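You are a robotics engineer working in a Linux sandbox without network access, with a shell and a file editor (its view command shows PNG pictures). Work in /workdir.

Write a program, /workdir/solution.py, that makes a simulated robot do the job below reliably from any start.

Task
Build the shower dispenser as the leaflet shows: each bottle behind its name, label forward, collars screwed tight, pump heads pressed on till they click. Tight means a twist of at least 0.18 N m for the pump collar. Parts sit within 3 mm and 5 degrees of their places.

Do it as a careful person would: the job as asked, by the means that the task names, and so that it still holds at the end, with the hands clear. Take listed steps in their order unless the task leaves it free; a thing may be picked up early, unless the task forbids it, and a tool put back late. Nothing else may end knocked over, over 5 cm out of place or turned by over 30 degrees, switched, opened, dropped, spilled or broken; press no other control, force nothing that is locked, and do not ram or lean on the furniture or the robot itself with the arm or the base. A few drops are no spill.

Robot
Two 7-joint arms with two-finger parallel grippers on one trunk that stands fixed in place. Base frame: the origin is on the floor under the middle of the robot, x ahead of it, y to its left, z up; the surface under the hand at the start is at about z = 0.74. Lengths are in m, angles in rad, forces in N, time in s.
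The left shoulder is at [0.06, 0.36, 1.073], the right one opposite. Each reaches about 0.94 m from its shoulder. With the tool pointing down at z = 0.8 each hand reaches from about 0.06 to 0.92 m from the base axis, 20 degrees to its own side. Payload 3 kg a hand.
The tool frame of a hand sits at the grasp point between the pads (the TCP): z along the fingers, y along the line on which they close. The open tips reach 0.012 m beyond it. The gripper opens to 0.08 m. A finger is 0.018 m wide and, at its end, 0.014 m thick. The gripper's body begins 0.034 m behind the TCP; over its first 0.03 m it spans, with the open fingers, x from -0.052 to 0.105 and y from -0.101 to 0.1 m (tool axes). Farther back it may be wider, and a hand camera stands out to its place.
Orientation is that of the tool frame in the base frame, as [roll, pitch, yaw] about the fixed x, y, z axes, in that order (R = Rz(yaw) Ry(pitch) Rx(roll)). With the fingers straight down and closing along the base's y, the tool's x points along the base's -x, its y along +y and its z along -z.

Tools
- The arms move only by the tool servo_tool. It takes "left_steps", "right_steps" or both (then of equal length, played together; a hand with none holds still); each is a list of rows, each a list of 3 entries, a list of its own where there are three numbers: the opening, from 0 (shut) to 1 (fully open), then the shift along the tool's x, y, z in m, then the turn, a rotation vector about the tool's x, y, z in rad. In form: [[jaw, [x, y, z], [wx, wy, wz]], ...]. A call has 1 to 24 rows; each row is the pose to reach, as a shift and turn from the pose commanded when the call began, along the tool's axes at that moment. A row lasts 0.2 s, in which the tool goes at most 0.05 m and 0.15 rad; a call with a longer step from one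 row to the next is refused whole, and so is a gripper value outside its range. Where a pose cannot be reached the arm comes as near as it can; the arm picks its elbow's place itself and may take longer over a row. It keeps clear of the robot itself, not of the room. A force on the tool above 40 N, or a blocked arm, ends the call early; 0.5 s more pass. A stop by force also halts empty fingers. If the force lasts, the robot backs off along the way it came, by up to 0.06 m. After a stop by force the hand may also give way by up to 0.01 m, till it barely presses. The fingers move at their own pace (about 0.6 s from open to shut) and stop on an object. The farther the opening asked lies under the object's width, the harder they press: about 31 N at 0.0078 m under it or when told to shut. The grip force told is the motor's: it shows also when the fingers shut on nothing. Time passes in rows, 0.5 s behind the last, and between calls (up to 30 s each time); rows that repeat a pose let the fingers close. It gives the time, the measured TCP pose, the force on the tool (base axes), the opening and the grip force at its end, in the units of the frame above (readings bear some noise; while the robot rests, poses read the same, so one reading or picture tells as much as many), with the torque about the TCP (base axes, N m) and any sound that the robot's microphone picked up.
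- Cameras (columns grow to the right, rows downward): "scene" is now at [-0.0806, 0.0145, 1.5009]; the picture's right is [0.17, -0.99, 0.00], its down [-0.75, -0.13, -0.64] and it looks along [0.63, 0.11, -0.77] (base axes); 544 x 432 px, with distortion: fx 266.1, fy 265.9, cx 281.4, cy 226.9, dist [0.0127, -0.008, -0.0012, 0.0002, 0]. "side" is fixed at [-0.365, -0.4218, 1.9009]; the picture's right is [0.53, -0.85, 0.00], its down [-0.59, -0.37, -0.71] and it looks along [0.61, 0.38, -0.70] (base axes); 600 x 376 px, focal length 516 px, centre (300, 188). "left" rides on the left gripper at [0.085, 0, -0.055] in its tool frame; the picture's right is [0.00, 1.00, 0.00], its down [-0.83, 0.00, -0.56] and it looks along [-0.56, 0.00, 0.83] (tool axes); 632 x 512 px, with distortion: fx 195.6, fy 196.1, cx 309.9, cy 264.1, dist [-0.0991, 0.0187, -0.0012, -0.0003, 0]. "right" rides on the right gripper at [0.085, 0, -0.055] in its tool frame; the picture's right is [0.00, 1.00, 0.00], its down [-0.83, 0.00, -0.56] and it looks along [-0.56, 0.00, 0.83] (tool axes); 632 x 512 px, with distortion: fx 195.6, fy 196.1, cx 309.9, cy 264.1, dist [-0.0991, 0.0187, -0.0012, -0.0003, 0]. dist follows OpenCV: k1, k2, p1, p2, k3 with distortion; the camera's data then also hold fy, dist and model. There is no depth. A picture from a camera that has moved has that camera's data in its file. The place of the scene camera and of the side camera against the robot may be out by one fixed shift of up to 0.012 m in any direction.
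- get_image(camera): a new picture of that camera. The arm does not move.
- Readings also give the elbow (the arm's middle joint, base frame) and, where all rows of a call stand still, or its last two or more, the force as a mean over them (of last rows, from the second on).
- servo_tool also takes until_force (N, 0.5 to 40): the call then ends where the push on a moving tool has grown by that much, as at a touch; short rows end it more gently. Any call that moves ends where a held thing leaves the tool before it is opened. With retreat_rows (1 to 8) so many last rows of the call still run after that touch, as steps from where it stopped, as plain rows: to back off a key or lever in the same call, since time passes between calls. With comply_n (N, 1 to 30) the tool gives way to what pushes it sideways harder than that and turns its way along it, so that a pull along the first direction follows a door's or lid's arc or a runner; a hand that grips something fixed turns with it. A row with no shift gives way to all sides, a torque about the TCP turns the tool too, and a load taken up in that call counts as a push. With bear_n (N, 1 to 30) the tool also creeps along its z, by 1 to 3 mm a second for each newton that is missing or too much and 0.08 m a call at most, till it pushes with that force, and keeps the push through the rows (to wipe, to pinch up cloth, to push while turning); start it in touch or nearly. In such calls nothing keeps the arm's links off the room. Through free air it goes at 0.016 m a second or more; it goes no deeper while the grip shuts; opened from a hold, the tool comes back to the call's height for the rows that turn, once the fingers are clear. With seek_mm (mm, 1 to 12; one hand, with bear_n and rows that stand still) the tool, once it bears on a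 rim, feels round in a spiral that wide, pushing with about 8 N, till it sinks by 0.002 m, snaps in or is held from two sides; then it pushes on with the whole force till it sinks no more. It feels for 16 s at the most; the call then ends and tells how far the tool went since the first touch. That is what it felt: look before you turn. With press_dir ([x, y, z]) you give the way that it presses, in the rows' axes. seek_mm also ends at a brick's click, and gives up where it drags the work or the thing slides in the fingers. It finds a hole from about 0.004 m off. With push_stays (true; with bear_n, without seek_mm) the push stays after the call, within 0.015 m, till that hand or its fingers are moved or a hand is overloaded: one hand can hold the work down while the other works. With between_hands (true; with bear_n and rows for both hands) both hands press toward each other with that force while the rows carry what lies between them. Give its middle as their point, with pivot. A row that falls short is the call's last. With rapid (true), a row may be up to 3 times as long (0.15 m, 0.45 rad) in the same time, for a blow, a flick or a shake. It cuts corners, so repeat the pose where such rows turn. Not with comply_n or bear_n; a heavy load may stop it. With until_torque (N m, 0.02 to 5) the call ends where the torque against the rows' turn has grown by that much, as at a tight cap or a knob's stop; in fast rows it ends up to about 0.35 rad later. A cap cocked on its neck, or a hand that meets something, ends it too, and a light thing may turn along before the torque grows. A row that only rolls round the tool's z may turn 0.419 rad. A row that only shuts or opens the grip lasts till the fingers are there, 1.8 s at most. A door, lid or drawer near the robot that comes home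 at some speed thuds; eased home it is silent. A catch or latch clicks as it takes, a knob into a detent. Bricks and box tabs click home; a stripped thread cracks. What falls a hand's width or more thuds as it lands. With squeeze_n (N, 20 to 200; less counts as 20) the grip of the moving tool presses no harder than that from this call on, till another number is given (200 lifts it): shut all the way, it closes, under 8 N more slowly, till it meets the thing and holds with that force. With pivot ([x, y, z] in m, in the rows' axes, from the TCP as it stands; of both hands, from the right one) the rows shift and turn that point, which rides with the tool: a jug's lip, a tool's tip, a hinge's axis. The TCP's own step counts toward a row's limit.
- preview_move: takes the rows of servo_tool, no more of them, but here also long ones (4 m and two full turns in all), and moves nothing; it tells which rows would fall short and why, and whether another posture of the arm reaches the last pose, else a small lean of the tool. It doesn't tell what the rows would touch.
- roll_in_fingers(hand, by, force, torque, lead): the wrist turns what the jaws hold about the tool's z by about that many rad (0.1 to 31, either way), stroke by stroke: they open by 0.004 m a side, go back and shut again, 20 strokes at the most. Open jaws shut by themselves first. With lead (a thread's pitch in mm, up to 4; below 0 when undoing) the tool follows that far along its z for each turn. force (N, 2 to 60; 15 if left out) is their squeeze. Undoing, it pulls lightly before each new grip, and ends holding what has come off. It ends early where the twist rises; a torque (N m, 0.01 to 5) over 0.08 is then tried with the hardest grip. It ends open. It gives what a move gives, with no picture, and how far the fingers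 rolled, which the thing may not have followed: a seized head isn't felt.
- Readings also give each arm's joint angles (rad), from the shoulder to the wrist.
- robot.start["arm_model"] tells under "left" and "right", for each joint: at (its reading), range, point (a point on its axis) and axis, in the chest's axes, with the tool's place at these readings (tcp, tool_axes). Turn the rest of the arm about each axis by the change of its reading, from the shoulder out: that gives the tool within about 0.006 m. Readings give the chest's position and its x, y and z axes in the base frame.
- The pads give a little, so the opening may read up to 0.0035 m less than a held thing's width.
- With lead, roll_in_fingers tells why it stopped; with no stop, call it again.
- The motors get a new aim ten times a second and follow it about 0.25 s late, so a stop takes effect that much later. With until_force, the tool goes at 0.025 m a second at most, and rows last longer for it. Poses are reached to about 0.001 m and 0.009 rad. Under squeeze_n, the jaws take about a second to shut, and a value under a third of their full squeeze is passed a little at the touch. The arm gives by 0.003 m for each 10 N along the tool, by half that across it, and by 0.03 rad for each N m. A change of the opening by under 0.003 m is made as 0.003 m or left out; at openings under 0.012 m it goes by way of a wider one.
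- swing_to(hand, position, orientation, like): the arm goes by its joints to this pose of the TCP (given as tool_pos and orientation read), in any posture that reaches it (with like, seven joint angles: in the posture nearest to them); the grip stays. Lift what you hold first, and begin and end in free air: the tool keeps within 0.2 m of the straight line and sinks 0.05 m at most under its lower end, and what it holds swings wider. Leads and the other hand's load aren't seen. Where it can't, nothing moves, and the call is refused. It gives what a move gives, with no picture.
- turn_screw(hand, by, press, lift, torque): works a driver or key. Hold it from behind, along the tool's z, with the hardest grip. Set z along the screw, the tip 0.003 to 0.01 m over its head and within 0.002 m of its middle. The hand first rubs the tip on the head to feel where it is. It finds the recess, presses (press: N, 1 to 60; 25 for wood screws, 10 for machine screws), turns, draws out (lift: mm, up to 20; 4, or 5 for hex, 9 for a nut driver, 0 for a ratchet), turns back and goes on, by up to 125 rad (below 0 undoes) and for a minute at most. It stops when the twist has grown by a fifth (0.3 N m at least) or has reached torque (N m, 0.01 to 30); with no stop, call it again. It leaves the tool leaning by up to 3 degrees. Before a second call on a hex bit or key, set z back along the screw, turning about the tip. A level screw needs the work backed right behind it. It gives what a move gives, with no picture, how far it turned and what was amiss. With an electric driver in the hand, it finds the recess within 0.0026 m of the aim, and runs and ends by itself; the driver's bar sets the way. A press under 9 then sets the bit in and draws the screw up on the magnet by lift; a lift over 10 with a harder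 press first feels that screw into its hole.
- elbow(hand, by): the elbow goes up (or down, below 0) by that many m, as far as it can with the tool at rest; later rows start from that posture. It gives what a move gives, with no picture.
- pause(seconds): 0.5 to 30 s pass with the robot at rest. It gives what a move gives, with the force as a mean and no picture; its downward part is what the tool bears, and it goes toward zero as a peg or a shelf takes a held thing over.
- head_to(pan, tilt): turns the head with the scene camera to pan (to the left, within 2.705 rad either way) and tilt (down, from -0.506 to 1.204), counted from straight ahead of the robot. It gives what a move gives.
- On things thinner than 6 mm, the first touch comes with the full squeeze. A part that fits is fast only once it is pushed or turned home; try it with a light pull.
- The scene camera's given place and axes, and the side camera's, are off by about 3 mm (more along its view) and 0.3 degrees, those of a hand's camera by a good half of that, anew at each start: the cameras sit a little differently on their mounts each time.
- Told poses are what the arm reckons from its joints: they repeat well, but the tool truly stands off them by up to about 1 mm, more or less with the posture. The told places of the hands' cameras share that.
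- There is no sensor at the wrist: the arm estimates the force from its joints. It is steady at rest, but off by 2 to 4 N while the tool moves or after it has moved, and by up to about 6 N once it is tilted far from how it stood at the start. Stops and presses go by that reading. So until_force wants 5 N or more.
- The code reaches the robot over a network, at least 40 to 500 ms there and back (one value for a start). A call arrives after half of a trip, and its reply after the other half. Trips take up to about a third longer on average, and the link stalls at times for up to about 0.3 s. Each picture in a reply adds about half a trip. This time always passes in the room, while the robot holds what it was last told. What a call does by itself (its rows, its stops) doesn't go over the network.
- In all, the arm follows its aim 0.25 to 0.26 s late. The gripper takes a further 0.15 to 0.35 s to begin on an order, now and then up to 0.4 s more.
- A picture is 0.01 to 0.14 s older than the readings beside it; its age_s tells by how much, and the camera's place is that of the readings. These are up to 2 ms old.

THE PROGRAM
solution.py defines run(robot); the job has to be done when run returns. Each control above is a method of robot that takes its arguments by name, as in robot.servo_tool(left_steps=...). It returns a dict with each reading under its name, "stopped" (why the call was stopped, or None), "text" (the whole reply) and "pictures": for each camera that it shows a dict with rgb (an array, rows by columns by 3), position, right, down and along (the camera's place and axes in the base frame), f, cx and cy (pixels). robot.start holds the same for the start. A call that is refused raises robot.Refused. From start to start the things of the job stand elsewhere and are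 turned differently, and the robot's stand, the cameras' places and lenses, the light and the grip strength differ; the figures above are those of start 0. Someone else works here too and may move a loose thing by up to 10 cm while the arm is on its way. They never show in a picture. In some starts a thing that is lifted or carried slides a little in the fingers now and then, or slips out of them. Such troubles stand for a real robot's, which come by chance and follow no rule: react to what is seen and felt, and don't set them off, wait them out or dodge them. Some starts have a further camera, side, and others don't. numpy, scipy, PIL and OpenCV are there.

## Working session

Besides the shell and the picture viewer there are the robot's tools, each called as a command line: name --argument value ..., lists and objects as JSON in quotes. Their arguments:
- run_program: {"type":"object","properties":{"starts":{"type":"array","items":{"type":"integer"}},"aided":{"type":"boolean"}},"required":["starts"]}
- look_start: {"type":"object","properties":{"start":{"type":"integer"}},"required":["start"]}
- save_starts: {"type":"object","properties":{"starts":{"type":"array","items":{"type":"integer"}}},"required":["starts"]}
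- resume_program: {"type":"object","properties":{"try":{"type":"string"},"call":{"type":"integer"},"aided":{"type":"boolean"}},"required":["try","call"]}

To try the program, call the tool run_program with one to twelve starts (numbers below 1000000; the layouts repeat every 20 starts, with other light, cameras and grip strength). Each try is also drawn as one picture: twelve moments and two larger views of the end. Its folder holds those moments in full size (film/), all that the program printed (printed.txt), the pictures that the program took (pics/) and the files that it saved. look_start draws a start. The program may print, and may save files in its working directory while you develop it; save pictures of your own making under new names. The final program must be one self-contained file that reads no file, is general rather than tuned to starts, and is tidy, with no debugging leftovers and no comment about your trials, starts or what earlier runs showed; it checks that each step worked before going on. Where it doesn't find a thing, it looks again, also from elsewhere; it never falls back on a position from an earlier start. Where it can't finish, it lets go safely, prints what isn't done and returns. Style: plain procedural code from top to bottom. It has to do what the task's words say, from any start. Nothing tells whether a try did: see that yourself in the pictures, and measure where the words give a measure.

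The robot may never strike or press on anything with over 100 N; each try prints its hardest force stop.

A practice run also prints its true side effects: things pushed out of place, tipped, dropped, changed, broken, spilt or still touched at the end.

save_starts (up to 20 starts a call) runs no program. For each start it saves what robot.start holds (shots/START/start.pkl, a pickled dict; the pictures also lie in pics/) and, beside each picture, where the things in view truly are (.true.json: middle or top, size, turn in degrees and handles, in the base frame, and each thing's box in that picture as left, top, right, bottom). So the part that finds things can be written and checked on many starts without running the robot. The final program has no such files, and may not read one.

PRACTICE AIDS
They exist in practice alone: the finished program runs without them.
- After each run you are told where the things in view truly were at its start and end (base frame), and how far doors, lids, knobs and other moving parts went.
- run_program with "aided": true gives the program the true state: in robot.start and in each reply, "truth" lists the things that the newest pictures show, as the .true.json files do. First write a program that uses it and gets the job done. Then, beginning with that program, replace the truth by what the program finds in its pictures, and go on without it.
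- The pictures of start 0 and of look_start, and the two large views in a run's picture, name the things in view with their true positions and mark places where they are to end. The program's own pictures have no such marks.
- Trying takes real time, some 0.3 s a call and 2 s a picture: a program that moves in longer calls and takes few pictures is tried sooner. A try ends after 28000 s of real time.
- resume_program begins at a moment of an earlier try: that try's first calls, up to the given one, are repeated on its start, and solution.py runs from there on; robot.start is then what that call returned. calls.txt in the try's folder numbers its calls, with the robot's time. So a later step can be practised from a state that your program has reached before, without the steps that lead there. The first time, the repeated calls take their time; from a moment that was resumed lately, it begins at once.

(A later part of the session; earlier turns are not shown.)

```bash
cd /workdir; cat src/c_vision.py
```

```text
# ---------------------------------------------------------------- edges in pictures

COARSE = ((8, (4, 3, 2)), (5, (2, 1.5, 1)), (3, (1, 0.7, 0.6)), (2, (0.6, 0.6)))
FINE = COARSE[1:]


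def camera_pose(picture):
    T = shift(*picture['position'])
    axes = np.array([picture['right'], picture['down'], picture['along']]).T
    T[:3, :3] = Rotation.from_matrix(axes).as_matrix()
    return T


def make_view(picture, hand, tool, opening):
    """A picture with its camera, and a field of its edges' directions as doubled angles."""
    smooth = cv2.GaussianBlur(np.asarray(picture['rgb'], np.float32), (0, 0), 0.7)
    gx, gy = (cv2.Sobel(smooth, -1, dx, 1 - dx, scale=1 / 8) for dx in (1, 0))
    xx, yy, xy = (gx * gx).sum(2), (gy * gy).sum(2), (gx * gy).sum(2)
    field = np.dstack([yy - xx, -2 * xy]) / (xx + yy + faint(smooth.mean(2)) ** 2)[..., None]
    view = dict(hand=hand, tool=tool, opening=opening, smooth=smooth, dist=[float(k) for k in picture['dist']],
                focal=np.float32([picture['f'], picture['fy']]), centre=np.float32([picture['cx'], picture['cy']]))
    for solid in hand_solids(opening):
        corners = pixels(view, apply(inv(world.mount[hand]), rims(solid, 0.005)[:, :3]))
        cv2.fillConvexPoly(field, cv2.convexHull(np.clip(corners, -2000, 2000).astype(np.int32)), (0, 0))
    view['field'] = cv2.GaussianBlur(field, (0, 0), 1.0)
    return view


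def faint(brightness):
    """The slope at which an edge counts half."""
    return 0.05 * brightness + 1.2


def camera_of(view):
    return view['tool'] @ world.mount[view['hand']]


def pixels(view, C):
    """Pixel positions of points given in the camera's axes."""
    k1, k2, p1, p2, k3 = view['dist']
    z = np.maximum(C[..., 2], 1e-3)
    x, y = np.clip(C[..., 0] / z, -4, 4), np.clip(C[..., 1] / z, -4, 4)
    r = x * x + y * y
    g = 1 + r * (k1 + r * (k2 + r * k3))
    return np.stack([x * g + 2 * p1 * x * y + p2 * (r + 2 * x * x),
                     y * g + 2 * p2 * x * y + p1 * (r + 2 * y * y)], -1) * view['focal'] + view['centre']


def sample(image, uv):
    return cv2.remap(image, uv.astype(np.float32), None, cv2.INTER_LINEAR)


def colours(view, P):
    return sample(view['smooth'], pixels(view, apply(inv(camera_of(view)), P))[None])[0]


def in_sight(P, view, blockers):
    """Which points the picture shows, past the hand itself and the given solids."""
    camera = camera_of(view)
    C = apply(inv(camera), P)
    uv = pixels(view, C)
    inside = (C[:, 2] > 0.02) & (uv > 8).all(1) & (uv < np.array(view['smooth'].shape[1::-1]) - 9).all(1)
    fingers = placed(hand_solids(view['opening']), view['tool'])
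    return inside & ~hidden(P, camera[:3, 3], blockers + fingers, 0.0004)


def outline(shape, pose, eye):
    """The edges that a shape turns toward the eye."""
    eye = apply(inv(pose), eye)
    edges = np.vstack([shape['edges']] + [flanks(s, eye, shape['step']) for s in shape['solids'] if s[0]])
    return carried(pose, edges[~hidden(edges[:, :3], eye, shape['solids'], -0.0002)])


def shown_edges(shape, pose, view, blockers):
    edges = outline(shape, pose, camera_of(view)[:3, 3])
    return edges[in_sight(edges[:, :3], view, blockers)]


def matches(view, edges, reach):
    """For each model point: how a shift of it moves it across its edge (px per m), and the
    offsets (px) and strengths of the picture's edges on that cross line."""
    camera = camera_of(view)
    C = apply(inv(camera), edges[:, :3])
    uv = pixels(view, C)
    J = np.stack([pixels(view, C + 1e-5 * axis) - uv for axis in camera[:3, :3]], -1) / 1e-5
    along = np.einsum('nij,nj->ni', J, edges[:, 3:])
    along /= norm(along, axis=1, keepdims=True) + 1e-9
    across = along[:, ::-1] * [1, -1]
    s = np.arange(-reach - 1.0, reach + 1.1, 0.5)
    line = uv[:, None] + across[:, None] * s[:, None]
    profile = sum(sample(view['smooth'], line + k * along[:, None]) for k in (-1, 0, 1)) / 3
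    slope = norm(profile[:, 2:] - profile[:, :-2], axis=2)
    a, b, c = slope[:, :-2], slope[:, 1:-1], slope[:, 2:]
    peak = (b > a) & (b >= c)
    offset = peak * (s[2:-2] + 0.25 * (a - c) / np.minimum(a - 2 * b + c, -1e-6))
    strength = peak * b ** 2 / (b ** 2 + faint(profile[:, 2:-2].mean(2)) ** 2)
    return np.einsum('ni,nij->nj', across, J), offset, strength


def levers(frame, edges, rate):
    """How the points' offsets change with a small shift and turn in the axes of frame."""
    rate = rate @ frame[:3, :3]
    return np.hstack([rate, np.cross(apply(inv(frame), edges[:, :3]), rate)])


def settle(rows, sigma, gone, spreads):
    """The robust least squares step that lays model points on picture edges, held back by a
    prior of width sigma, and how well each point then lies on an edge."""
    J, offset, strength = (np.vstack(part) for part in zip(*rows))
    stiffness = 1 / np.square(sigma)
    step = np.zeros(len(sigma))
    for spread in spreads:
        weight = strength * np.exp(-0.5 * ((offset - (J @ step)[:, None]) / spread) ** 2)
        total = weight.sum(1)
        A = J * (total / (total + 0.15))[:, None]
        target = (weight * offset).sum(1) / (total + 1e-9)
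        step = np.linalg.solve(A.T @ J + np.diag(stiffness), A.T @ target - stiffness * gone)
    return step, weight.max(1)


def fit(shape, pose, views, blockers, frame, sigma, schedule=FINE):
    """Moves pose, within sigma in the axes of frame, till the shape lies on the pictures' edges.
    Gives the pose, the share of the shown edges that the pictures bear out, and how much of the
    shape they show, 1 being about one whole view."""
    gone = np.zeros(6)
    for reach, spreads in schedule:
        rows = []
        for view in views:
            edges = shown_edges(shape, pose, view, blockers)
            if len(edges):
                rate, offset, strength = matches(view, edges, reach)
                rows.append((levers(frame, edges, rate), offset, strength))
        if not rows:
            return pose, 0.0, 0.0
        step, support = settle(rows, sigma, gone, spreads)
        pose = frame @ twist(step) @ inv(frame) @ pose
        frame = frame @ twist(step)
        gone += step
    return pose, support.mean(), len(support) / len(outline(shape, pose, camera_of(view)[:3, 3]))


def sweep(shape, pose, shifts, view):
    """How well the shape's edges lie along the picture's at each shift from pose."""
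    camera = camera_of(view)
    edges = outline(shape, pose, camera[:3, 3])
    edges = carried(inv(camera), edges[::1 + len(edges) // 90])
    along = pixels(view, edges[:, :3] + 1e-4 * edges[:, 3:]) - pixels(view, edges[:, :3])
    angle = 2 * np.arctan2(along[:, 1], along[:, 0])
    C = np.float32(edges[:, None, :3]) + np.float32(shifts @ camera[:3, :3])
    field = sample(view['field'], pixels(view, C))
    return (np.cos(angle) @ field[..., 0] + np.sin(angle) @ field[..., 1]) / len(edges)


def search(shape, turns, spots, views, count, apart, cell=0.07):
    """The best poses among all turns at all spots, no two nearer than apart."""
    cells = np.unique((spots - spots.min(0)) // cell, axis=0, return_inverse=True)[1].ravel()
    scores = np.zeros((len(turns), len(spots)))
    for index in range(cells.max() + 1):
        members = cells == index
        middle = spots[members].mean(0)
        for i, turn in enumerate(turns):
            scores[i, members] = sum(sweep(shape, shift(*middle) @ turn, spots[members] - middle, view)
                                     for view in views)
    best, poses = scores.max(0), []
    while len(poses) < count and best.max() > 0:
        j = best.argmax()
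        poses.append(shift(*spots[j]) @ turns[scores[:, j].argmax()])
        best[norm(spots - spots[j], axis=1) <= apart] = 0
    return poses


# ---------------------------------------------------------------- the kit and the cameras

def solids_of(things):
    return [s for t in things if t.pose is not None for s in placed(SHAPES[t.kind]['solids'], t.pose)]


def blockers_for(thing):
    return placed(FIXTURES, world.kit) + solids_of(t for t in world.things if t is not thing)


def find_kit(views):
    """The kit's pose on the table, or None."""
    turns = [spin(z=yaw) for yaw in span(30 * DEG, 3 * DEG)]
    spots = grid(np.arange(0.4, 0.92, 0.008), span(0.36, 0.008), [0.752])
    fits = [fit(KIT, pose, views, [], pose, [0.02, 0.02, 0.005, 1e-5, 1e-5, 0.05], COARSE)
            for pose in search(KIT, turns, spots, views, 4, 0.012, 0.2)]
    pose, support, _ = max(fits, key=lambda f: f[1], default=(None, 0, 0))
    return pose if support > 0.3 else None


def calibrate(hand, views, kit_sigma):
    """Finds how the camera really sits on the hand, from its own pads and from the kit."""
    sigma = np.r_[0.002, 0.002, 0.004, 0.004, 0.004, 0.004, [kit_sigma] * 3, 1e-5, 1e-5, 5 * kit_sigma]
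    gone = np.zeros(12)
    for reach, spreads in ((10, (6, 5, 4)),) + COARSE + COARSE[-1:]:
        rows = []
        for view in views:
            kit_edges = shown_edges(KIT, world.kit, view, solids_of(world.things))
            pads = carried(view['tool'], pad_edges(view['opening']))
            for edges, on_kit in ((kit_edges, 1), (pads, 0)):
                rate, offset, strength = matches(view, edges, reach)
                J = np.hstack([-levers(camera_of(view), edges, rate), on_kit * levers(world.kit, edges, rate)])
                rows.append((J, offset, strength))
        step, support = settle(rows, sigma, gone, spreads)
        world.mount[hand] = world.mount[hand] @ twist(step[:6])
        world.kit = world.kit @ twist(step[6:])
        gone += step
    return support.mean()


def align(view):
    """Takes the arm's small error of place out of a view, by the kit that it shows."""
    kit, _, _ = fit(KIT, world.kit, [view], solids_of(world.things), view['tool'],
                    [0.0005] * 3 + [0.0015] * 3, COARSE[2:])
    correction = world.kit @ inv(kit)
    view['tool'] = correction @ view['tool']
    return correction
```

```bash
cd /workdir; cat src/d_parts.py src/e_plan.py
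```

```text
# ---------------------------------------------------------------- the parts in pictures

SURE = 0.42


def redness(P, views, blockers):
    """How much redder than green the pictures are at these points."""
    seen = [colours(view, P)[in_sight(P, view, blockers)] for view in views]
    red, green, _ = np.log(np.median(np.vstack(seen + [np.ones((1, 3))]), 0) + 1)
    return red - green


def bottle_hue(pose, views, blockers):
    body = apply(pose, grid(span(0.012, 0.012), span(0.015, 0.015), [0.01, 0.025, 0.085, 0.09]))
    board = apply(world.kit, grid(np.arange(-0.17, 0.12, 0.02), span(0.32, 0.02), [0]))
    own = placed(SHAPES['bottle']['solids'], pose)
    return redness(body, views, blockers) - redness(board, views, blockers + own)


def read_label(bottle, view):
    """Weighs which broad face bears the print, and turns the bottle's frame to have it at -x."""
    eye = apply(inv(bottle.pose), camera_of(view)[:3, 3]) - [0, 0, 0.058]
    side = np.sign(eye[0])
    facing = (abs(eye[0]) - 0.019) / norm(eye)
    face = apply(bottle.pose, grid([side * 0.019], span(0.014, 0.002), np.arange(0.022, 0.089, 0.002)))
    seen = in_sight(face, view, blockers_for(bottle)).reshape(15, -1)
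    count = seen.sum(0)
    shade = np.log(colours(view, face) + 10).reshape(15, -1, 3)
    profile = (shade * seen[..., None]).sum(0) / np.maximum(count, 1)[:, None]
    usable = np.minimum(np.minimum(count[4:], count[2:-2]), count[:-4]) >= 8
    if facing < 0.25 or usable.sum() < 15:
        return
    print_marks = norm(profile[4:] - 2 * profile[2:-2] + profile[:-4], axis=1)[usable].mean()
    bottle.label_weight -= side * facing * np.clip(np.log(print_marks / 0.045), -1, 1)
    if bottle.label_weight < 0:
        bottle.pose = bottle.pose @ spin(z=np.pi)
        bottle.label_weight *= -1


def fit_resting(thing, pose, views, schedule=FINE, height=0.0001):
    """Fits a part that stands or lies still near pose."""
    shape = SHAPES[thing.kind]
    lean = 0.03 if lean_of(pose) > 10 * DEG or thing.kind == 'bar' else 0.004
    if lean > 0.01:
        height = max(height, 0.001)
    middle = apply(pose, shape['edges'][:, :3].mean(0))
    return fit(shape, pose, views, blockers_for(thing), shift(*middle),
               [0.004, 0.004, height, lean, lean, 0.2], schedule)


def overlaps(thing, pose):
    """Whether the part at pose would take up the room of another."""
    core = np.vstack([apply(middle, grid(*[span(0.6, 0.3)] * 3) * half)
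                      for _, middle, half in placed(SHAPES[thing.kind]['solids'], pose)])
    return any((np.abs(apply(inv(middle), core)) < 0.7 * half).all(1).any()
               for _, middle, half in solids_of(t for t in world.things if t is not thing))


def recognise(thing, guesses, views):
    """Gives the part the guessed pose that the pictures bear out best, if any."""
    best = (SURE, None)
    for guess in guesses:
        pose, support, shown = fit_resting(thing, guess, views, COARSE)
        if support <= best[0] or shown < 0.55 or overlaps(thing, pose):
            continue
        if thing.hue is not None:
            hue = bottle_hue(pose, views, blockers_for(thing))
            if min((t for t in world.things if t.hue is not None), key=lambda t: abs(t.hue - hue)) is not thing:
                continue
        best = (support, pose)
    thing.pose = best[1]
    return thing.pose is not None


def ground_spots(centre, reach):
    """A fine grid of the free places on the board and the table round a point."""
    spots = grid(np.arange(-0.26, 0.2, 0.004), span(0.44, 0.004), [0])
    spots[(np.abs(spots[:, 0] + 0.03) > 0.16) | (np.abs(spots[:, 1]) > 0.35), 2] = -0.012
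    for _, middle, half in (CADDY, RACK):
        spots = spots[(np.abs(spots - middle[:3, 3])[:, :2] > half[:2]).any(1)]
    spots = apply(world.kit, spots)
    return spots[norm(spots[:, :2] - centre[:2], axis=1) < reach]


def guesses_on_ground(kind, rests, views, centre, reach):
    """The likeliest poses of a part in one of the given rests, turned any way."""
    upright = len(rests) == 1 and lean_of(rests[0]) == 0
    step = {'bar': 4, 'collar': 360}.get(kind, 15 if upright else 8)
    yaws = np.arange(0, 180 if upright and kind in ('bar', 'bottle') else 360, step) * DEG
    spots = ground_spots(centre, reach)
    if not len(spots):
        return []
    return [pose for rest in rests
            for pose in search(SHAPES[kind], [spin(z=yaw) @ rest for yaw in yaws], spots, views, 8, 0.012)]


def locate(things, views, centre, reach):
    """Looks for parts of one kind where they are kept, then standing, then lying within reach of centre."""
    kind = things[0].kind
    standing = [] if kind == 'pump' else [np.eye(4)] + [shift(z=0.008)] * (kind == 'bar')
    for rests in [None] + [[rest] for rest in standing] + [LYING.get(kind, [])]:
        missing = [t for t in things if t.pose is None]
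        if not missing:
            break
        if rests is None:
            guesses = [world.kit @ store for store in STORES.get(kind, [])]
        else:
            guesses = guesses_on_ground(kind, rests, views, centre, reach)
        for thing in missing:
            if recognise(thing, guesses, views) and kind == 'bottle':
                thing.label_weight = 0
                for view in views:
                    read_label(thing, view)


def grip_frame(tool, pose):
    """A frame on the part's axis between the pads: y along their closing line, z along the axis."""
    y, axis = tool[:3, 1], pose[:3, 2]
    x = np.cross(y, axis) / norm(np.cross(y, axis))
    frame = shift(*(pose[:3, 3] + axis * ((tool[:3, 3] - pose[:3, 3]) @ axis)))
    frame[:3, :3] = np.array([x, y, np.cross(x, y)]).T
    return frame


def fit_held(thing, view):
    """The pose of the part in the fingers: as it was gripped, unless a slid one fits clearly better."""
    shape, blockers = SHAPES[thing.kind], blockers_for(thing)
    frame = grip_frame(view['tool'], thing.pose)
    swivels = thing.kind in ('bottle', 'head')
    gripped = fit(shape, thing.pose, [view], blockers, frame,
                  [0.0004, 0.0002, 0.0002, 0.006, 0.006, 0.05 if swivels else 0.003])
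    about_grip = [shift(*-frame[:3, 3]) @ frame @ spin(y=pitch) @ spin(z=yaw) @ inv(frame) @ thing.pose
                  for pitch in span(21 * DEG, 3 * DEG) for yaw in span(30 * DEG * swivels, 6 * DEG)]
    spots = apply(frame, grid(span(0.007, 0.001), [0], np.arange(-0.011, 0.004, 0.001)))
    slid = max((fit(shape, guess, [view], blockers, grip_frame(view['tool'], guess),
                    [0.002, 0.0003, 0.002, 0.008, 0.06, 0.1 if swivels else 0.003])
                for guess in [thing.pose] + search(shape, about_grip, spots, [view], 3, 0.002)),
               key=lambda f: f[1])
    pose, support, _ = slid if slid[1] > gripped[1] + 0.06 else gripped
    if support < 0.33:
        raise Trouble(f'the {thing.kind} is not seen in the fingers')
    return pose


# ---------------------------------------------------------------- reach, room and grasps

def shoulder(hand):
    return np.array([0.06, 0.36 * SIDE[hand], 1.073])


def bearing(hand, point):
    x, y, _ = point - shoulder(hand)
    return np.arctan2(y, x)


def easy_yaw(hand, point):
    """The hand's turn that leaves the last joint in the middle of its range."""
    return bearing(hand, point) - SIDE[hand] * 45 * DEG


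def hand_pose(point, yaw, tilt=0.0):
    """Fingers down; at yaw 0 they close along y, with the camera on the robot's side."""
    return shift(*point) @ spin(z=yaw) @ spin(y=tilt) @ DOWN


def split(hand, T):
    """Position, yaw and lean of a tool pose, such that blending them keeps the wrist in its range."""
    axis = np.cross([0, 0, -1], T[:3, 2])
    lean = axis * np.arctan2(norm(axis), -T[2, 2]) / max(norm(axis), 1e-12)
    easy = easy_yaw(hand, T[:3, 3])
    yaw = easy + wrap(yaw_of(spin(*-lean) @ T @ DOWN) - easy)
    return np.r_[T[:3, 3], yaw, apply(spin(z=-yaw), lean)[:2]]


def join(v):
    return shift(*v[:3]) @ spin(z=v[3]) @ spin(v[4], v[5]) @ DOWN


def stretch(hand, T):
    """The distance from the shoulder to the wrist that a tool pose asks for."""
    d = T[:3, 3] - 0.207 * T[:3, 2] - shoulder(hand)
    along = d @ T[:3, 2]
    return np.hypot(np.sqrt(d @ d - along * along) - 0.088, along)


def obstacles(thing):
    """All else as upright prisms: frame, half lengths, corner radius and top."""
    prisms = []
    for is_round, T, half in blockers_for(thing) + placed([LEAFLET], world.kit):
        longest = T[:3, np.argmax(half * norm(T[:2, :3], axis=0))]
        frame = shift(*T[:3, 3]) @ spin(z=np.arctan2(longest[1], longest[0]))
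        a, b, c = np.abs(frame[:3, :3].T @ T[:3, :3]) @ half
        radius = min(a, b) if is_round and abs(T[2, 2]) > 0.9 else 0
        prisms.append((frame, a - radius, b - radius, radius, T[2, 3] + c))
    return prisms


def clearance(P, prisms):
    """The least gap, up to 0.03 m, between points and prisms; a gap in height counts threefold."""
    least, low, centre = 0.03, P[:, 2].min(), P[:, :2].mean(0)
    for frame, a, b, radius, top in prisms:
        if top > low - least / 3 and np.hypot(*(frame[:2, 3] - centre)) < 0.2 + a + b:
            near = P[P[:, 2] < top + least / 3]
            x, y = np.abs((near[:, :2] - frame[:2, 3]) @ frame[:2, :2]).T
            aside = np.hypot(np.maximum(x - a, 0), np.maximum(y - b, 0)) - radius
            least = min(least, np.maximum(aside, 3 * (near[:, 2] - top)).min())
    return least


def pose_cost(hand, T, points, prisms, lift=0.0):
    """How awkward a tool pose is: endless where the arm can't take it or the hand has no room."""
    if T[2, 2] > -np.cos(56 * DEG) or abs(T[2, 1]) > np.sin(14 * DEG):
        return np.inf
    reach = max(stretch(hand, T), stretch(hand, shift(z=lift) @ T))
    heading = bearing(hand, T[:3, 3])
    wrist = SIDE[hand] * (split(hand, T)[3] - heading)
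    wound = abs(wrist + 45 * DEG)
    # The elbow swings outward as the wrist winds up; it has to stay over the work place.
    outward = (0.36 + np.clip(norm(T[:2, 3] - shoulder(hand)[:2]) - 0.46, 0, 0.32) * SIDE[hand] * np.sin(heading)
               + max(0, 0.02 - 0.038 * wrist) * np.cos(heading) - max(0.35, SIDE[hand] * world.kit[1, 3] + 0.415))
    if reach > 0.707 or wound > 138 * DEG or outward > 0.03:
        return np.inf
    P = apply(T, points)
    gap = clearance(P, prisms)
    if gap < 0.002 or P[:, 2].min() < world.kit[2, 3] + 0.0008 or P[:len(PALM), 2].min() < world.kit[2, 3] + 0.004:
        return np.inf
    return (150 * max(0, reach - 0.69) + 4 * max(0, wound - 110 * DEG) + 150 * max(0, outward)
            + 400 * max(0, 0.012 - gap) + 0.2 * abs(wrist + 0.4))


def ceiling(thing):
    """A height at which a foot or finger passes over everything else."""
    return max(prism[-1] for prism in obstacles(thing)[:-1]) + 0.015


def hold_pose(tip, yaw, tilt):
    """The tool pose in a part's frame that has the finger tips at the given height on it."""
    return hand_pose((0, 0, tip + 0.007 * np.cos(tilt) + 0.009 * abs(np.sin(tilt))), yaw, tilt) @ shift(z=-0.005)


def plan_grasp(thing, goal, alike):
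    """The easiest way to take a part and set it down at goal, or at goal turned by one of alike.
    Where room is short the hand leans, or stands aside so that one finger draws the part in."""
    kind, prisms, top = KINDS[thing.kind], obstacles(thing), ceiling(thing)
    yaws = np.arange(0, 360, 5)
    ways = yaws if kind.ways is None else kind.ways
    asides = (0, -0.01, 0.01, -0.018, 0.018) if thing.kind in ('collar', 'head') else (0,)
    hands = [h for h in HANDS if (inv(world.kit) @ thing.pose)[1, 3] * SIDE[h] > -0.1]
    options = sorted((abs(tilt) / 10 + 200 * abs(aside) + kind.tips.index(tip), hand, tip, tilt * DEG, aside)
                     for hand, tip, tilt, aside in product(hands, kind.tips, span(55, 5), asides))
    best = SimpleNamespace(cost=np.inf)
    for base, hand, tip, tilt, aside in options:
        if base > best.cost - 0.5:
            break
        opening = kind.width + (0.016 if thing.kind in ('collar', 'head') else 0.024) + 2 * abs(aside)
        if aside:
            opening -= 0.006
        wide, narrow = hand_points(opening), hand_points(kind.width + 0.01)
        holds = {yaw: hold_pose(tip, yaw * DEG, tilt) for yaw in yaws}
        puts = {}
        for way in ways:
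            take = holds[way] @ shift(y=aside)
            cost = base + pose_cost(hand, thing.pose @ take, wide, prisms, top - thing.pose[2, 3])
            for turn in (yaws if alike is None else alike) if cost < best.cost else ():
                yaw = (way + turn) % 360
                if yaw not in puts:
                    puts[yaw] = pose_cost(hand, goal @ holds[yaw], narrow, prisms, top - goal[2, 3])
                total = cost + puts[yaw] + 0.3 * abs(wrap(yaw_of(thing.pose) - yaw_of(goal) - turn * DEG))
                if total < best.cost:
                    best = SimpleNamespace(cost=total, hand=hand, take=take, opening=opening,
                                           goal=goal @ spin(z=turn * DEG))
    return best


def plan_relay(thing, goal):
    """A way to stand a part on a free place of the board from where it can be taken to goal."""
    prisms, start = obstacles(thing), thing.pose
    spots = apply(world.kit, grid(np.arange(-0.15, 0.1, 0.03), span(0.3, 0.03), [0]))
    spots = [p for p in spots if clearance(p + grid(span(0.03, 0.01), span(0.03, 0.01), [0]), prisms) > 0.025]
    between = (start[:3, 3] + apply(goal, np.array([-0.15, 0, 0]))) / 2
    for spot in sorted(spots, key=lambda p: norm(p - between))[:12:2]:
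        relay = plan_grasp(thing, shift(*spot), None)
        if np.isfinite(relay.cost):
            thing.pose = relay.goal
            onward = plan_grasp(thing, goal, KINDS[thing.kind].alike)
            thing.pose = start
            if np.isfinite(onward.cost) or lean_of(start) > 10 * DEG:
                return relay
    raise Trouble(f'there is no way to take the {thing.kind}')


def viewpoint(hand, point, yaw):
    """A tool pose in easy reach from which the camera looks down on a point of the board."""
    inward = shoulder(hand) + [0.4, -0.2 * SIDE[hand], 0] - point
    inward = np.r_[inward[:2] / norm(inward[:2]), 0]
    above = np.r_[point[:2], world.kit[2, 3] + 0.2]
    options = [(hand_pose(above + pull * inward, yaw + turn), 20 * pull + 2 * abs(turn))
               for pull in np.arange(0, 0.35, 0.03) for turn in span(60 * DEG, 20 * DEG)]
    points, prisms = hand_points(0.08), obstacles(None)
    return min(options, key=lambda option: option[1] + pose_cost(hand, option[0], points, prisms))[0]


def plan_strokes(collar):
    """The hand with the widest free arc round a collar, and that arc's ends."""
    point, prisms = np.r_[collar.pose[:2, 3], world.kit[2, 3] + 0.127], obstacles(collar)
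    points, best = hand_points(0.042), (-np.inf,)
    for hand in HANDS:
        bonus = 0.5 * (hand == world.busy) - 100 * max(0, stretch(hand, hand_pose(point, 0)) - 0.69)
        low = None
        for yaw in easy_yaw(hand, point) + span(120 * DEG, 5 * DEG):
            T = hand_pose(point, yaw)
            if np.isinf(pose_cost(hand, T, points, prisms, 0.05)) or clearance(apply(T, points), prisms) < 0.0035:
                low = None
                continue
            low = yaw if low is None else low
            if 30 * DEG < yaw - low < 202 * DEG:
                best = max(best, (yaw - low + bonus, hand, low, yaw))
    if len(best) == 1:
        raise Trouble('there is no room to turn a collar')
    return best[1:]
```

```bash
cd /workdir; cat src/f_move.py src/g_steps.py
```

```text
# ---------------------------------------------------------------- moving and looking

def reading(hand, name):
    return world.reply[f'{hand}_{name}']


def tool_pose(hand):
    """The measured tool pose, with the correction from the hand's last picture."""
    T = shift(*reading(hand, 'tool_pos'))
    T[:3, :3] = Rotation.from_euler('xyz', reading(hand, 'orientation')).as_matrix()
    return world.correction[hand] @ T


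def servo(hand, poses, opening=None, **options):
    """One call of rows; tells whether it ended at a touch that was asked for."""
    if opening is not None:
        world.opening[hand] = min(opening, 0.08)
    steps = [untwist(inv(world.aim[hand]) @ T) for T in poses]
    rows = [[float(world.opening[hand] / 0.08), d[:3].tolist(), d[3:].tolist()] for d in steps]
    world.reply = world.robot.servo_tool(**{f'{hand}_steps': rows}, **options)
    stopped = world.reply['stopped']
    world.aim[hand] = tool_pose(hand) if stopped else poses[-1]
    if stopped and 'as much as was asked' not in stopped:
        raise Trouble(stopped)
    return bool(stopped)


def move(hand, T, opening=None, step=0.045, **options):
    """Goes straight to T in rows of at most step; tells whether a touch ended it."""
    start = split(hand, world.aim[hand])
    d = split(hand, T) - start
    turn = 0.4 if np.abs(d[[0, 1, 2, 4, 5]]).max() < 1e-6 else min(0.14, 4.5 * step + 0.01)
    n = int(max(norm(d[:3]) / step, (abs(d[3]) + norm(d[4:])) / turn)) + 1
    path = [join(start + d * (i + 1) / n) for i in range(n)]
    return any(servo(hand, path[i:i + 24], opening, **options) for i in range(0, n, 24))


def rise(hand, by, step=0.045):
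    move(hand, shift(z=by) @ world.aim[hand], step=step)


def set_jaws(hand, opening, **options):
    servo(hand, [world.aim[hand]], opening, **options)


def wait(seconds):
    world.reply = world.robot.pause(seconds=seconds)


def travel(hand, T, opening=None):
    """Goes up, over everything on the board, and down to T; more slowly with a part in hand."""
    points = hand_points(0.08)
    if world.held:
        points = np.vstack([points, apply(world.in_hand, SHAPES[world.held.kind]['edges'][:, :3])])
    hang = max(-(points @ pose[2, :3]).min() for pose in (world.aim[hand], T))
    height = max(ceiling(world.held) + hang, T[2, 3])
    lift, cruise = (0.016, 0.03) if world.held else (0.045, 0.045)
    if world.aim[hand][2, 3] < height - 0.002:
        rise(hand, height - world.aim[hand][2, 3], lift)
    move(hand, shift(z=height - T[2, 3]) @ T, opening, cruise)
    if T[2, 3] < height - 0.0005:
        move(hand, T, step=cruise)
    if norm(tool_pose(hand)[:3, 3] - T[:3, 3]) > 0.01:
        world.aim[hand] = tool_pose(hand)
        raise Trouble('the arm did not get there')


def park(hand):
    travel(hand, world.kit @ hand_pose((-0.15, 0.28 * SIDE[hand], 0.3), 0))


def use(hand):
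    """Only one hand is over the work at a time."""
    if world.busy not in (None, hand):
        park(world.busy)
    world.busy = hand


def snapshot(hand):
    """A picture from the hand at rest, placed by the arm's own readings."""
    wait(0.7)
    picture = world.robot.get_image(camera=hand)['pictures'][hand]
    world.correction[hand] = np.eye(4)
    world.aim[hand] = tool_pose(hand)
    world.mount.setdefault(hand, inv(world.aim[hand]) @ camera_pose(picture))
    return make_view(picture, hand, world.aim[hand], reading(hand, 'opening'))


def look(hand):
    """A picture placed by the kit in it, which also corrects the hand's own place."""
    view = snapshot(hand)
    if world.held:
        world.held.pose = view['tool'] @ world.in_hand
    world.correction[hand] = align(view)
    world.aim[hand] = view['tool']
    if world.held:
        world.held.pose = view['tool'] @ world.in_hand
    return view


def views_from(hand, places, take=look):
    """Pictures from over each (point, yaw)."""
    use(hand)
    views = []
    for point, yaw in places:
        travel(hand, viewpoint(hand, point, yaw), 0.08)
        views.append(take(hand))
    return views


# ---------------------------------------------------------------- finding everything

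def overview(hand):
    """Places from which a hand sees its half of the board from two sides."""
    return [(apply(world.kit, np.array([x, y * SIDE[hand], 0])), yaw_of(world.kit) + yaw * SIDE[hand] * DEG)
            for x, y, yaw in ((-0.08, 0.05, 0), (-0.03, 0.23, 0), (0, 0.23, -90))]


def of_kind(kind):
    return [t for t in world.things if t.kind == kind]


def find_work_place():
    """Finds the kit and calibrates both cameras on it; gives the pictures taken for that."""
    for x in (None, 0.4, 0.55):
        for hand in HANDS if x else ():
            move(hand, hand_pose((x, 0.22 * SIDE[hand], 1.08), 0))
        world.kit = find_kit([snapshot(hand) for hand in HANDS])
        if world.kit is not None:
            break
    else:
        raise Trouble('the kit is not to be seen')
    park('left')
    views = []
    for hand, kit_sigma in (('right', 0.005), ('left', 0.0003)):
        own = views_from(hand, overview(hand), snapshot)
        if calibrate(hand, own, kit_sigma) < 0.35:
            raise Trouble('the kit does not look as it should')
        views += own
    for view in views:
        align(view)
    return views


def survey():
    """Finds all parts; gives the bottle for each slot, by the colours of bottles and name plates."""
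    views = find_work_place()
    for kind in KINDS:
        locate(of_kind(kind), views, apply(world.kit, np.array([-0.03, 0, 0])), 0.38)
    find_missing()
    plates = [apply(world.kit, grid([-0.0312], y + span(0.024, 0.002), np.arange(0.009, 0.022, 0.002))) for y in SLOTS]
    order = np.argsort([redness(plate, views, solids_of(world.things)) for plate in plates])
    for bottle in of_kind('bottle'):
        bottle.hue = bottle_hue(bottle.pose, views, blockers_for(bottle))
    return dict(zip(order, sorted(of_kind('bottle'), key=lambda t: t.hue)))


def lose(thing, point):
    thing.pose, thing.last_seen = None, point.copy()


def find_missing():
    """Looks for parts that are not where they were: round their last place, then everywhere."""
    for thing in world.things:
        if thing.pose is None and thing.last_seen is not None:
            side = (inv(world.kit) @ shift(*thing.last_seen))[1, 3]
            hand = world.busy if abs(side) < 0.1 else 'left' if side > 0 else 'right'
            easy = easy_yaw(hand, thing.last_seen)
            views = views_from(hand, [(thing.last_seen, easy + SIDE[hand] * turn * DEG) for turn in (50, -40)])
            locate([thing], views, thing.last_seen, 0.17)
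    for far_side in (False, True):
        if all(t.pose is not None for t in world.things):
            return
        views = []
        for hand in sorted(HANDS, key=lambda h: h != world.busy):
            places = overview(hand)
            if far_side:
                places = [(point + [0.09, 0, 0], yaw - SIDE[hand] * 60 * DEG) for point, yaw in places]
            views += views_from(hand, places)
        for kind in KINDS:
            locate(of_kind(kind), views, world.kit[:3, 3], 0.5)
    for thing in world.things:
        if thing.pose is None:
            raise Trouble(f'a {thing.kind} is not to be found')


def check_loose_parts(view, thing):
    """Follows the part to be taken, and makes sure that it and those round it are still there."""
    start = thing.pose
    for other in world.things:
        if other is thing or (other.slot is None and norm(other.pose[:3, 3] - start[:3, 3]) < 0.2):
            pose, support, shown = fit_resting(other, other.pose, [view], COARSE if other is thing else FINE)
            if other is thing and support > 0.38:
                thing.pose = pose
            elif other is thing or (support < 0.25 and shown > 0.8):
                lose(other, other.pose[:3, 3])
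    if any(t.pose is None for t in world.things):
        raise Trouble('a part has been moved')
    if thing.kind == 'bottle':
        read_label(thing, view)
    change = untwist(inv(start) @ thing.pose)
    if norm(change[:3]) > 0.004 or norm(change[3:]) > 8 * DEG:
        raise Trouble(f'the {thing.kind} is not quite where it was')


# ---------------------------------------------------------------- taking and setting down

def holds(hand, thing):
    return reading(hand, 'grip_force') > 5 and -0.005 < reading(hand, 'opening') - KINDS[thing.kind].width < 0.003


def pick(thing, grasp):
    hand = grasp.hand
    use(hand)
    travel(hand, shift(z=0.05) @ thing.pose @ grasp.take, grasp.opening)
    check_loose_parts(look(hand), thing)
    if move(hand, thing.pose @ grasp.take, until_force=8):
        if world.aim[hand][2, 3] - (thing.pose @ grasp.take)[2, 3] > 0.002:
            raise Trouble(f'the hand met something on its way to the {thing.kind}')
    view = look(hand)
    pose, support, _ = fit_resting(thing, thing.pose, [view])
    if support < 0.28 or norm(pose[:3, 3] - thing.pose[:3, 3]) > 0.004:
        raise Trouble(f'the {thing.kind} is not between the fingers')
    set_jaws(hand, 0, squeeze_n=200)
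    if not holds(hand, thing):
        raise Trouble(f'the fingers did not close on the {thing.kind}')
    # The fingers draw the part to their middle.
    aside = (inv(view['tool']) @ grip_frame(view['tool'], thing.pose))[1, 3]
    world.held, world.in_hand = thing, shift(y=-aside) @ inv(view['tool']) @ thing.pose
    world.origin = view['tool'] @ world.in_hand


def seat_over(base, goal, view):
    """The goal, moved over the top of the part underneath as the picture shows that."""
    shape = SHAPES[base.kind]
    top = shift(z=shape['edges'][:, 2].max())
    pose, support, _ = fit(shape, base.pose, [view], blockers_for(base), base.pose @ top,
                           [0.001, 0.001, 0.0001, 0.006, 0.006, 0.01])
    if support > 0.3:
        base.pose = pose
    return shift(*(base.pose @ top - goal)[:2, 3]) @ goal


def line_up(thing, hand, goal, base, height):
    """Brings the held part over its goal and measures both; gives the goal as seen."""
    for _ in range(3):
        move(hand, shift(z=height) @ goal @ inv(world.in_hand), step=0.02)
        if not holds(hand, thing):
            raise Trouble(f'the {thing.kind} has left the fingers')
        view = look(hand)
        thing.pose = fit_held(thing, view)
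        change = untwist(inv(view['tool'] @ world.in_hand) @ thing.pose)
        world.in_hand = inv(view['tool']) @ thing.pose
        if base:
            goal = seat_over(base, goal, view)
        if norm(change[:3]) < 0.002 and norm(change[3:]) < 3 * DEG:
            break
    return goal


def lower(thing, hand, goal, base):
    """Carries the held part to its goal and lets it down till it rests there."""
    kind = KINDS[thing.kind]
    high = max(kind.above, ceiling(thing) - goal[2, 3])
    travel(hand, shift(z=high) @ goal @ inv(world.in_hand))
    if high > kind.above + 0.005:
        goal = line_up(thing, hand, goal, base, high)
    for attempt in range(4):
        goal = line_up(thing, hand, goal, base, kind.above)
        seated = goal @ inv(world.in_hand)
        move(hand, shift(z=kind.above - 0.002) @ seated)
        move(hand, shift(z=-0.004) @ seated, until_force=8)
        if world.aim[hand][2, 3] - seated[2, 3] > kind.slack and attempt > 0:
            servo(hand, [world.aim[hand]] * 2, bear_n=8, seek_mm=3, press_dir=(-world.aim[hand][2, :3]).tolist())
            world.aim[hand] = tool_pose(hand)
            move(hand, shift(z=seated[2, 3] - 0.004 - world.aim[hand][2, 3]) @ world.aim[hand], until_force=8)
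        if world.aim[hand][2, 3] - seated[2, 3] < kind.slack:
            return goal
        rise(hand, seated[2, 3] + kind.above - world.aim[hand][2, 3], 0.016)
    raise Trouble(f'the {thing.kind} does not go in')


def press_down(hand, depth):
    """A firm, slow push straight down; tells whether something clicked."""
    move(hand, shift(z=-depth) @ world.aim[hand], step=0.001, until_force=28)
    return bool(world.reply.get('heard'))


def let_go(hand):
    thing = world.held
    thing.pose = tool_pose(hand) @ world.in_hand
    set_jaws(hand, KINDS[thing.kind].width + 0.01)
    world.held = None
    rise(hand, 0.05, 0.025)


def see_at(thing, goal, view):
    """Measures a part that should now rest at goal or a little over it."""
    guesses = search(SHAPES[thing.kind], [spin(z=yaw_of(goal))],
                     goal[:3, 3] + grid(span(0.002, 0.001), span(0.002, 0.001), np.arange(-0.007, 0.025, 0.001)),
                     [view], 3, 0.002)
    height = {'bottle': 0.0005, 'pump': 0.0005}.get(thing.kind, 0.001)
    fits = [fit_resting(thing, guess, [view], height=height) for guess in [goal] + guesses]
    pose, support, _ = max(fits, key=lambda f: f[1] + 0.04 * (f is fits[0]))
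    if support < 0.36:
        lose(thing, goal[:3, 3])
        raise Trouble(f'the {thing.kind} is not where it was put')
    thing.pose = pose
    if thing.kind == 'bottle':
        read_label(thing, view)


def sits_at(thing, goal, height=0.002):
    kind, d = KINDS[thing.kind], thing.pose[:3, 3] - goal[:3, 3]
    turned = min(abs(wrap(yaw_of(thing.pose) - yaw_of(goal) - a * DEG)) for a in kind.alike) if kind.alike else 0
    return norm(d[:2]) < 0.003 and -0.007 < d[2] < height and turned < 4 * DEG and lean_of(thing.pose) < 4 * DEG


def recover(thing, goal):
    """After trouble: puts back what is still held, draws the hand up, and sees where the part is."""
    hand = world.busy
    wait(1.0)
    world.aim[hand] = tool_pose(hand)
    if world.held and holds(hand, thing):
        back = world.origin @ inv(world.in_hand)
        travel(hand, shift(z=KINDS[thing.kind].above) @ back)
        move(hand, shift(z=-0.002) @ back, until_force=8)
        let_go(hand)
    elif world.held:
        world.held = None
        lose(thing, world.aim[hand][:3, 3])
    elif world.opening[hand] == 0:
        set_jaws(hand, reading(hand, 'opening') + 0.012)


def install(thing, slot, base=None):
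    """Puts one part in its place and checks that it sits there."""
    kind = KINDS[thing.kind]
    goal = world.kit @ shift(0, SLOTS[slot], kind.seat)
    trouble = None
    for _ in range(7):
        find_missing()
        grasp = plan_grasp(thing, goal, kind.alike)
        relay = np.isinf(grasp.cost)
        if relay:
            grasp = plan_relay(thing, goal)
        try:
            pick(thing, grasp)
            seat = lower(thing, grasp.hand, grasp.goal, None if relay else base)
            if thing.kind == 'head' and not relay:
                press_down(grasp.hand, 0.02)
            let_go(grasp.hand)
            see_at(thing, seat, look(grasp.hand))
            if thing.kind == 'head' and not relay:
                click_home(thing, grasp.hand, goal)
        except Trouble as error:
            trouble = error
            recover(thing, goal)
            continue
        if sits_at(thing, goal):
            thing.slot = slot
            return
    raise Trouble(trouble or f'the {thing.kind} does not sit in its place')


def click_home(head, hand, goal):
    """Presses a head that still stands high with the shut fingers."""
    for _ in range(2):
        if not sits_at(head, goal, 0.012) or sits_at(head, goal):
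            return
        touch = hand_pose(apply(head.pose, np.array([0, 0, 0.03])), split(hand, world.aim[hand])[3])
        move(hand, shift(z=0.02) @ touch, 0)
        move(hand, shift(z=0.004) @ touch)
        press_down(hand, 0.023)
        rise(hand, 0.04)
        set_jaws(hand, 0.05)
        see_at(head, goal, look(hand))


# ---------------------------------------------------------------- screwing

def stroke(hand, point, low, high, squeeze):
    """One turn of the collar to the right; gives the twist that it then holds against."""
    move(hand, hand_pose(point, high), 0.042)
    set_jaws(hand, 0, squeeze_n=squeeze)
    if not 0.029 < reading(hand, 'opening') < 0.037:
        raise Trouble('the fingers did not close on the collar')
    rise(hand, -0.0015)
    move(hand, hand_pose(world.aim[hand][:3, 3], low))
    wait(0.5)
    gripping = reading(hand, 'wrist_torque')[2]
    set_jaws(hand, 0.042, squeeze_n=200)
    wait(0.5)
    return gripping - reading(hand, 'wrist_torque')[2]


def screw(collar):
    """Turns a collar down till, stroke after stroke, it holds well over the twist that is asked."""
    hand, low, high = plan_strokes(collar)
    use(hand)
    height = world.kit[2, 3] + 0.131
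    travel(hand, hand_pose((*collar.pose[:2, 3], height + 0.045), high), 0.046)
    see_at(collar, collar.pose, look(hand))
    point = np.r_[collar.pose[:2, 3], height]
    if move(hand, hand_pose(point, high), until_force=8) and world.aim[hand][2, 3] > height + 0.002:
        raise Trouble('the hand met something on its way to the collar')
    squeeze, twists = 28, [0]
    while not (twists[-1] > 0.22 and twists[-2] > 0.13):
        if len(twists) * (high - low) > 1800 * DEG:
            raise Trouble('a collar does not get tight')
        if twists[-1] > 0.13 and twists[-1] < 0.26:
            squeeze += 4
        twists.append(stroke(hand, point, low, high, squeeze))
    rise(hand, 0.045)
    seat = shift(z=world.kit[2, 3] + SCREWED_SEAT - collar.pose[2, 3]) @ collar.pose
    see_at(collar, seat, look(hand))
    if not sits_at(collar, seat):
        raise Trouble('a collar is tight but not down')


# ---------------------------------------------------------------- the job

def easiest(kind, slot):
    """The loose part of a kind that is easiest to bring to a slot."""
    goal = world.kit @ shift(0, SLOTS[slot], KINDS[kind].seat)
    return min((t for t in of_kind(kind) if t.slot is None), key=lambda t: plan_grasp(t, goal, KINDS[kind].alike).cost)


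def in_slot(kind, slot):
    return next(t for t in of_kind(kind) if t.slot == slot)


def build(undone):
    bottles = survey()
    for slot in range(3):
        install(bottles[slot], slot)
    undone.remove('bottles')
    install(of_kind('bar')[0], 1)
    undone.remove('locking bar')
    for slot in (2, 1, 0):
        install(easiest('pump', slot), slot, in_slot('bottle', slot))
    undone.remove('pumps')
    for slot in (2, 1, 0):
        install(easiest('collar', slot), slot, in_slot('pump', slot))
        screw(in_slot('collar', slot))
    undone.remove('collars')
    for slot in (2, 1, 0):
        install(easiest('head', slot), slot, in_slot('pump', slot))
    undone.remove('pump heads')


def stand_clear():
    """Opens the working hand and takes it away from the work."""
    hand = world.busy
    if hand is None:
        return
    world.aim[hand] = tool_pose(hand)
    if world.opening[hand] == 0:
        set_jaws(hand, reading(hand, 'opening') + 0.01)
    world.held = None
    park(hand)


def run(robot):
    kinds = ['bar'] + ['bottle', 'pump', 'collar', 'head'] * 3
    vars(world).update(robot=robot, reply=robot.start, kit=None, busy=None, held=None, mount={},
                       correction={hand: np.eye(4) for hand in HANDS}, opening={hand: 0.08 for hand in HANDS},
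                       things=[SimpleNamespace(kind=kind, pose=None, last_seen=None, slot=None, hue=None,
                                               label_weight=0.0) for kind in kinds])
    world.aim = {hand: tool_pose(hand) for hand in HANDS}
    undone = ['bottles', 'locking bar', 'pumps', 'collars', 'pump heads']
    try:
        build(undone)
    except (Trouble, robot.Refused) as error:
        print(f'Stopped: {error}. Not done: {", ".join(undone)}.')
    try:
        stand_clear()
    except (Trouble, robot.Refused) as error:
        print(f'The hand is not clear of the work: {error}.')
    if not undone:
        print('The dispenser is built.')
```

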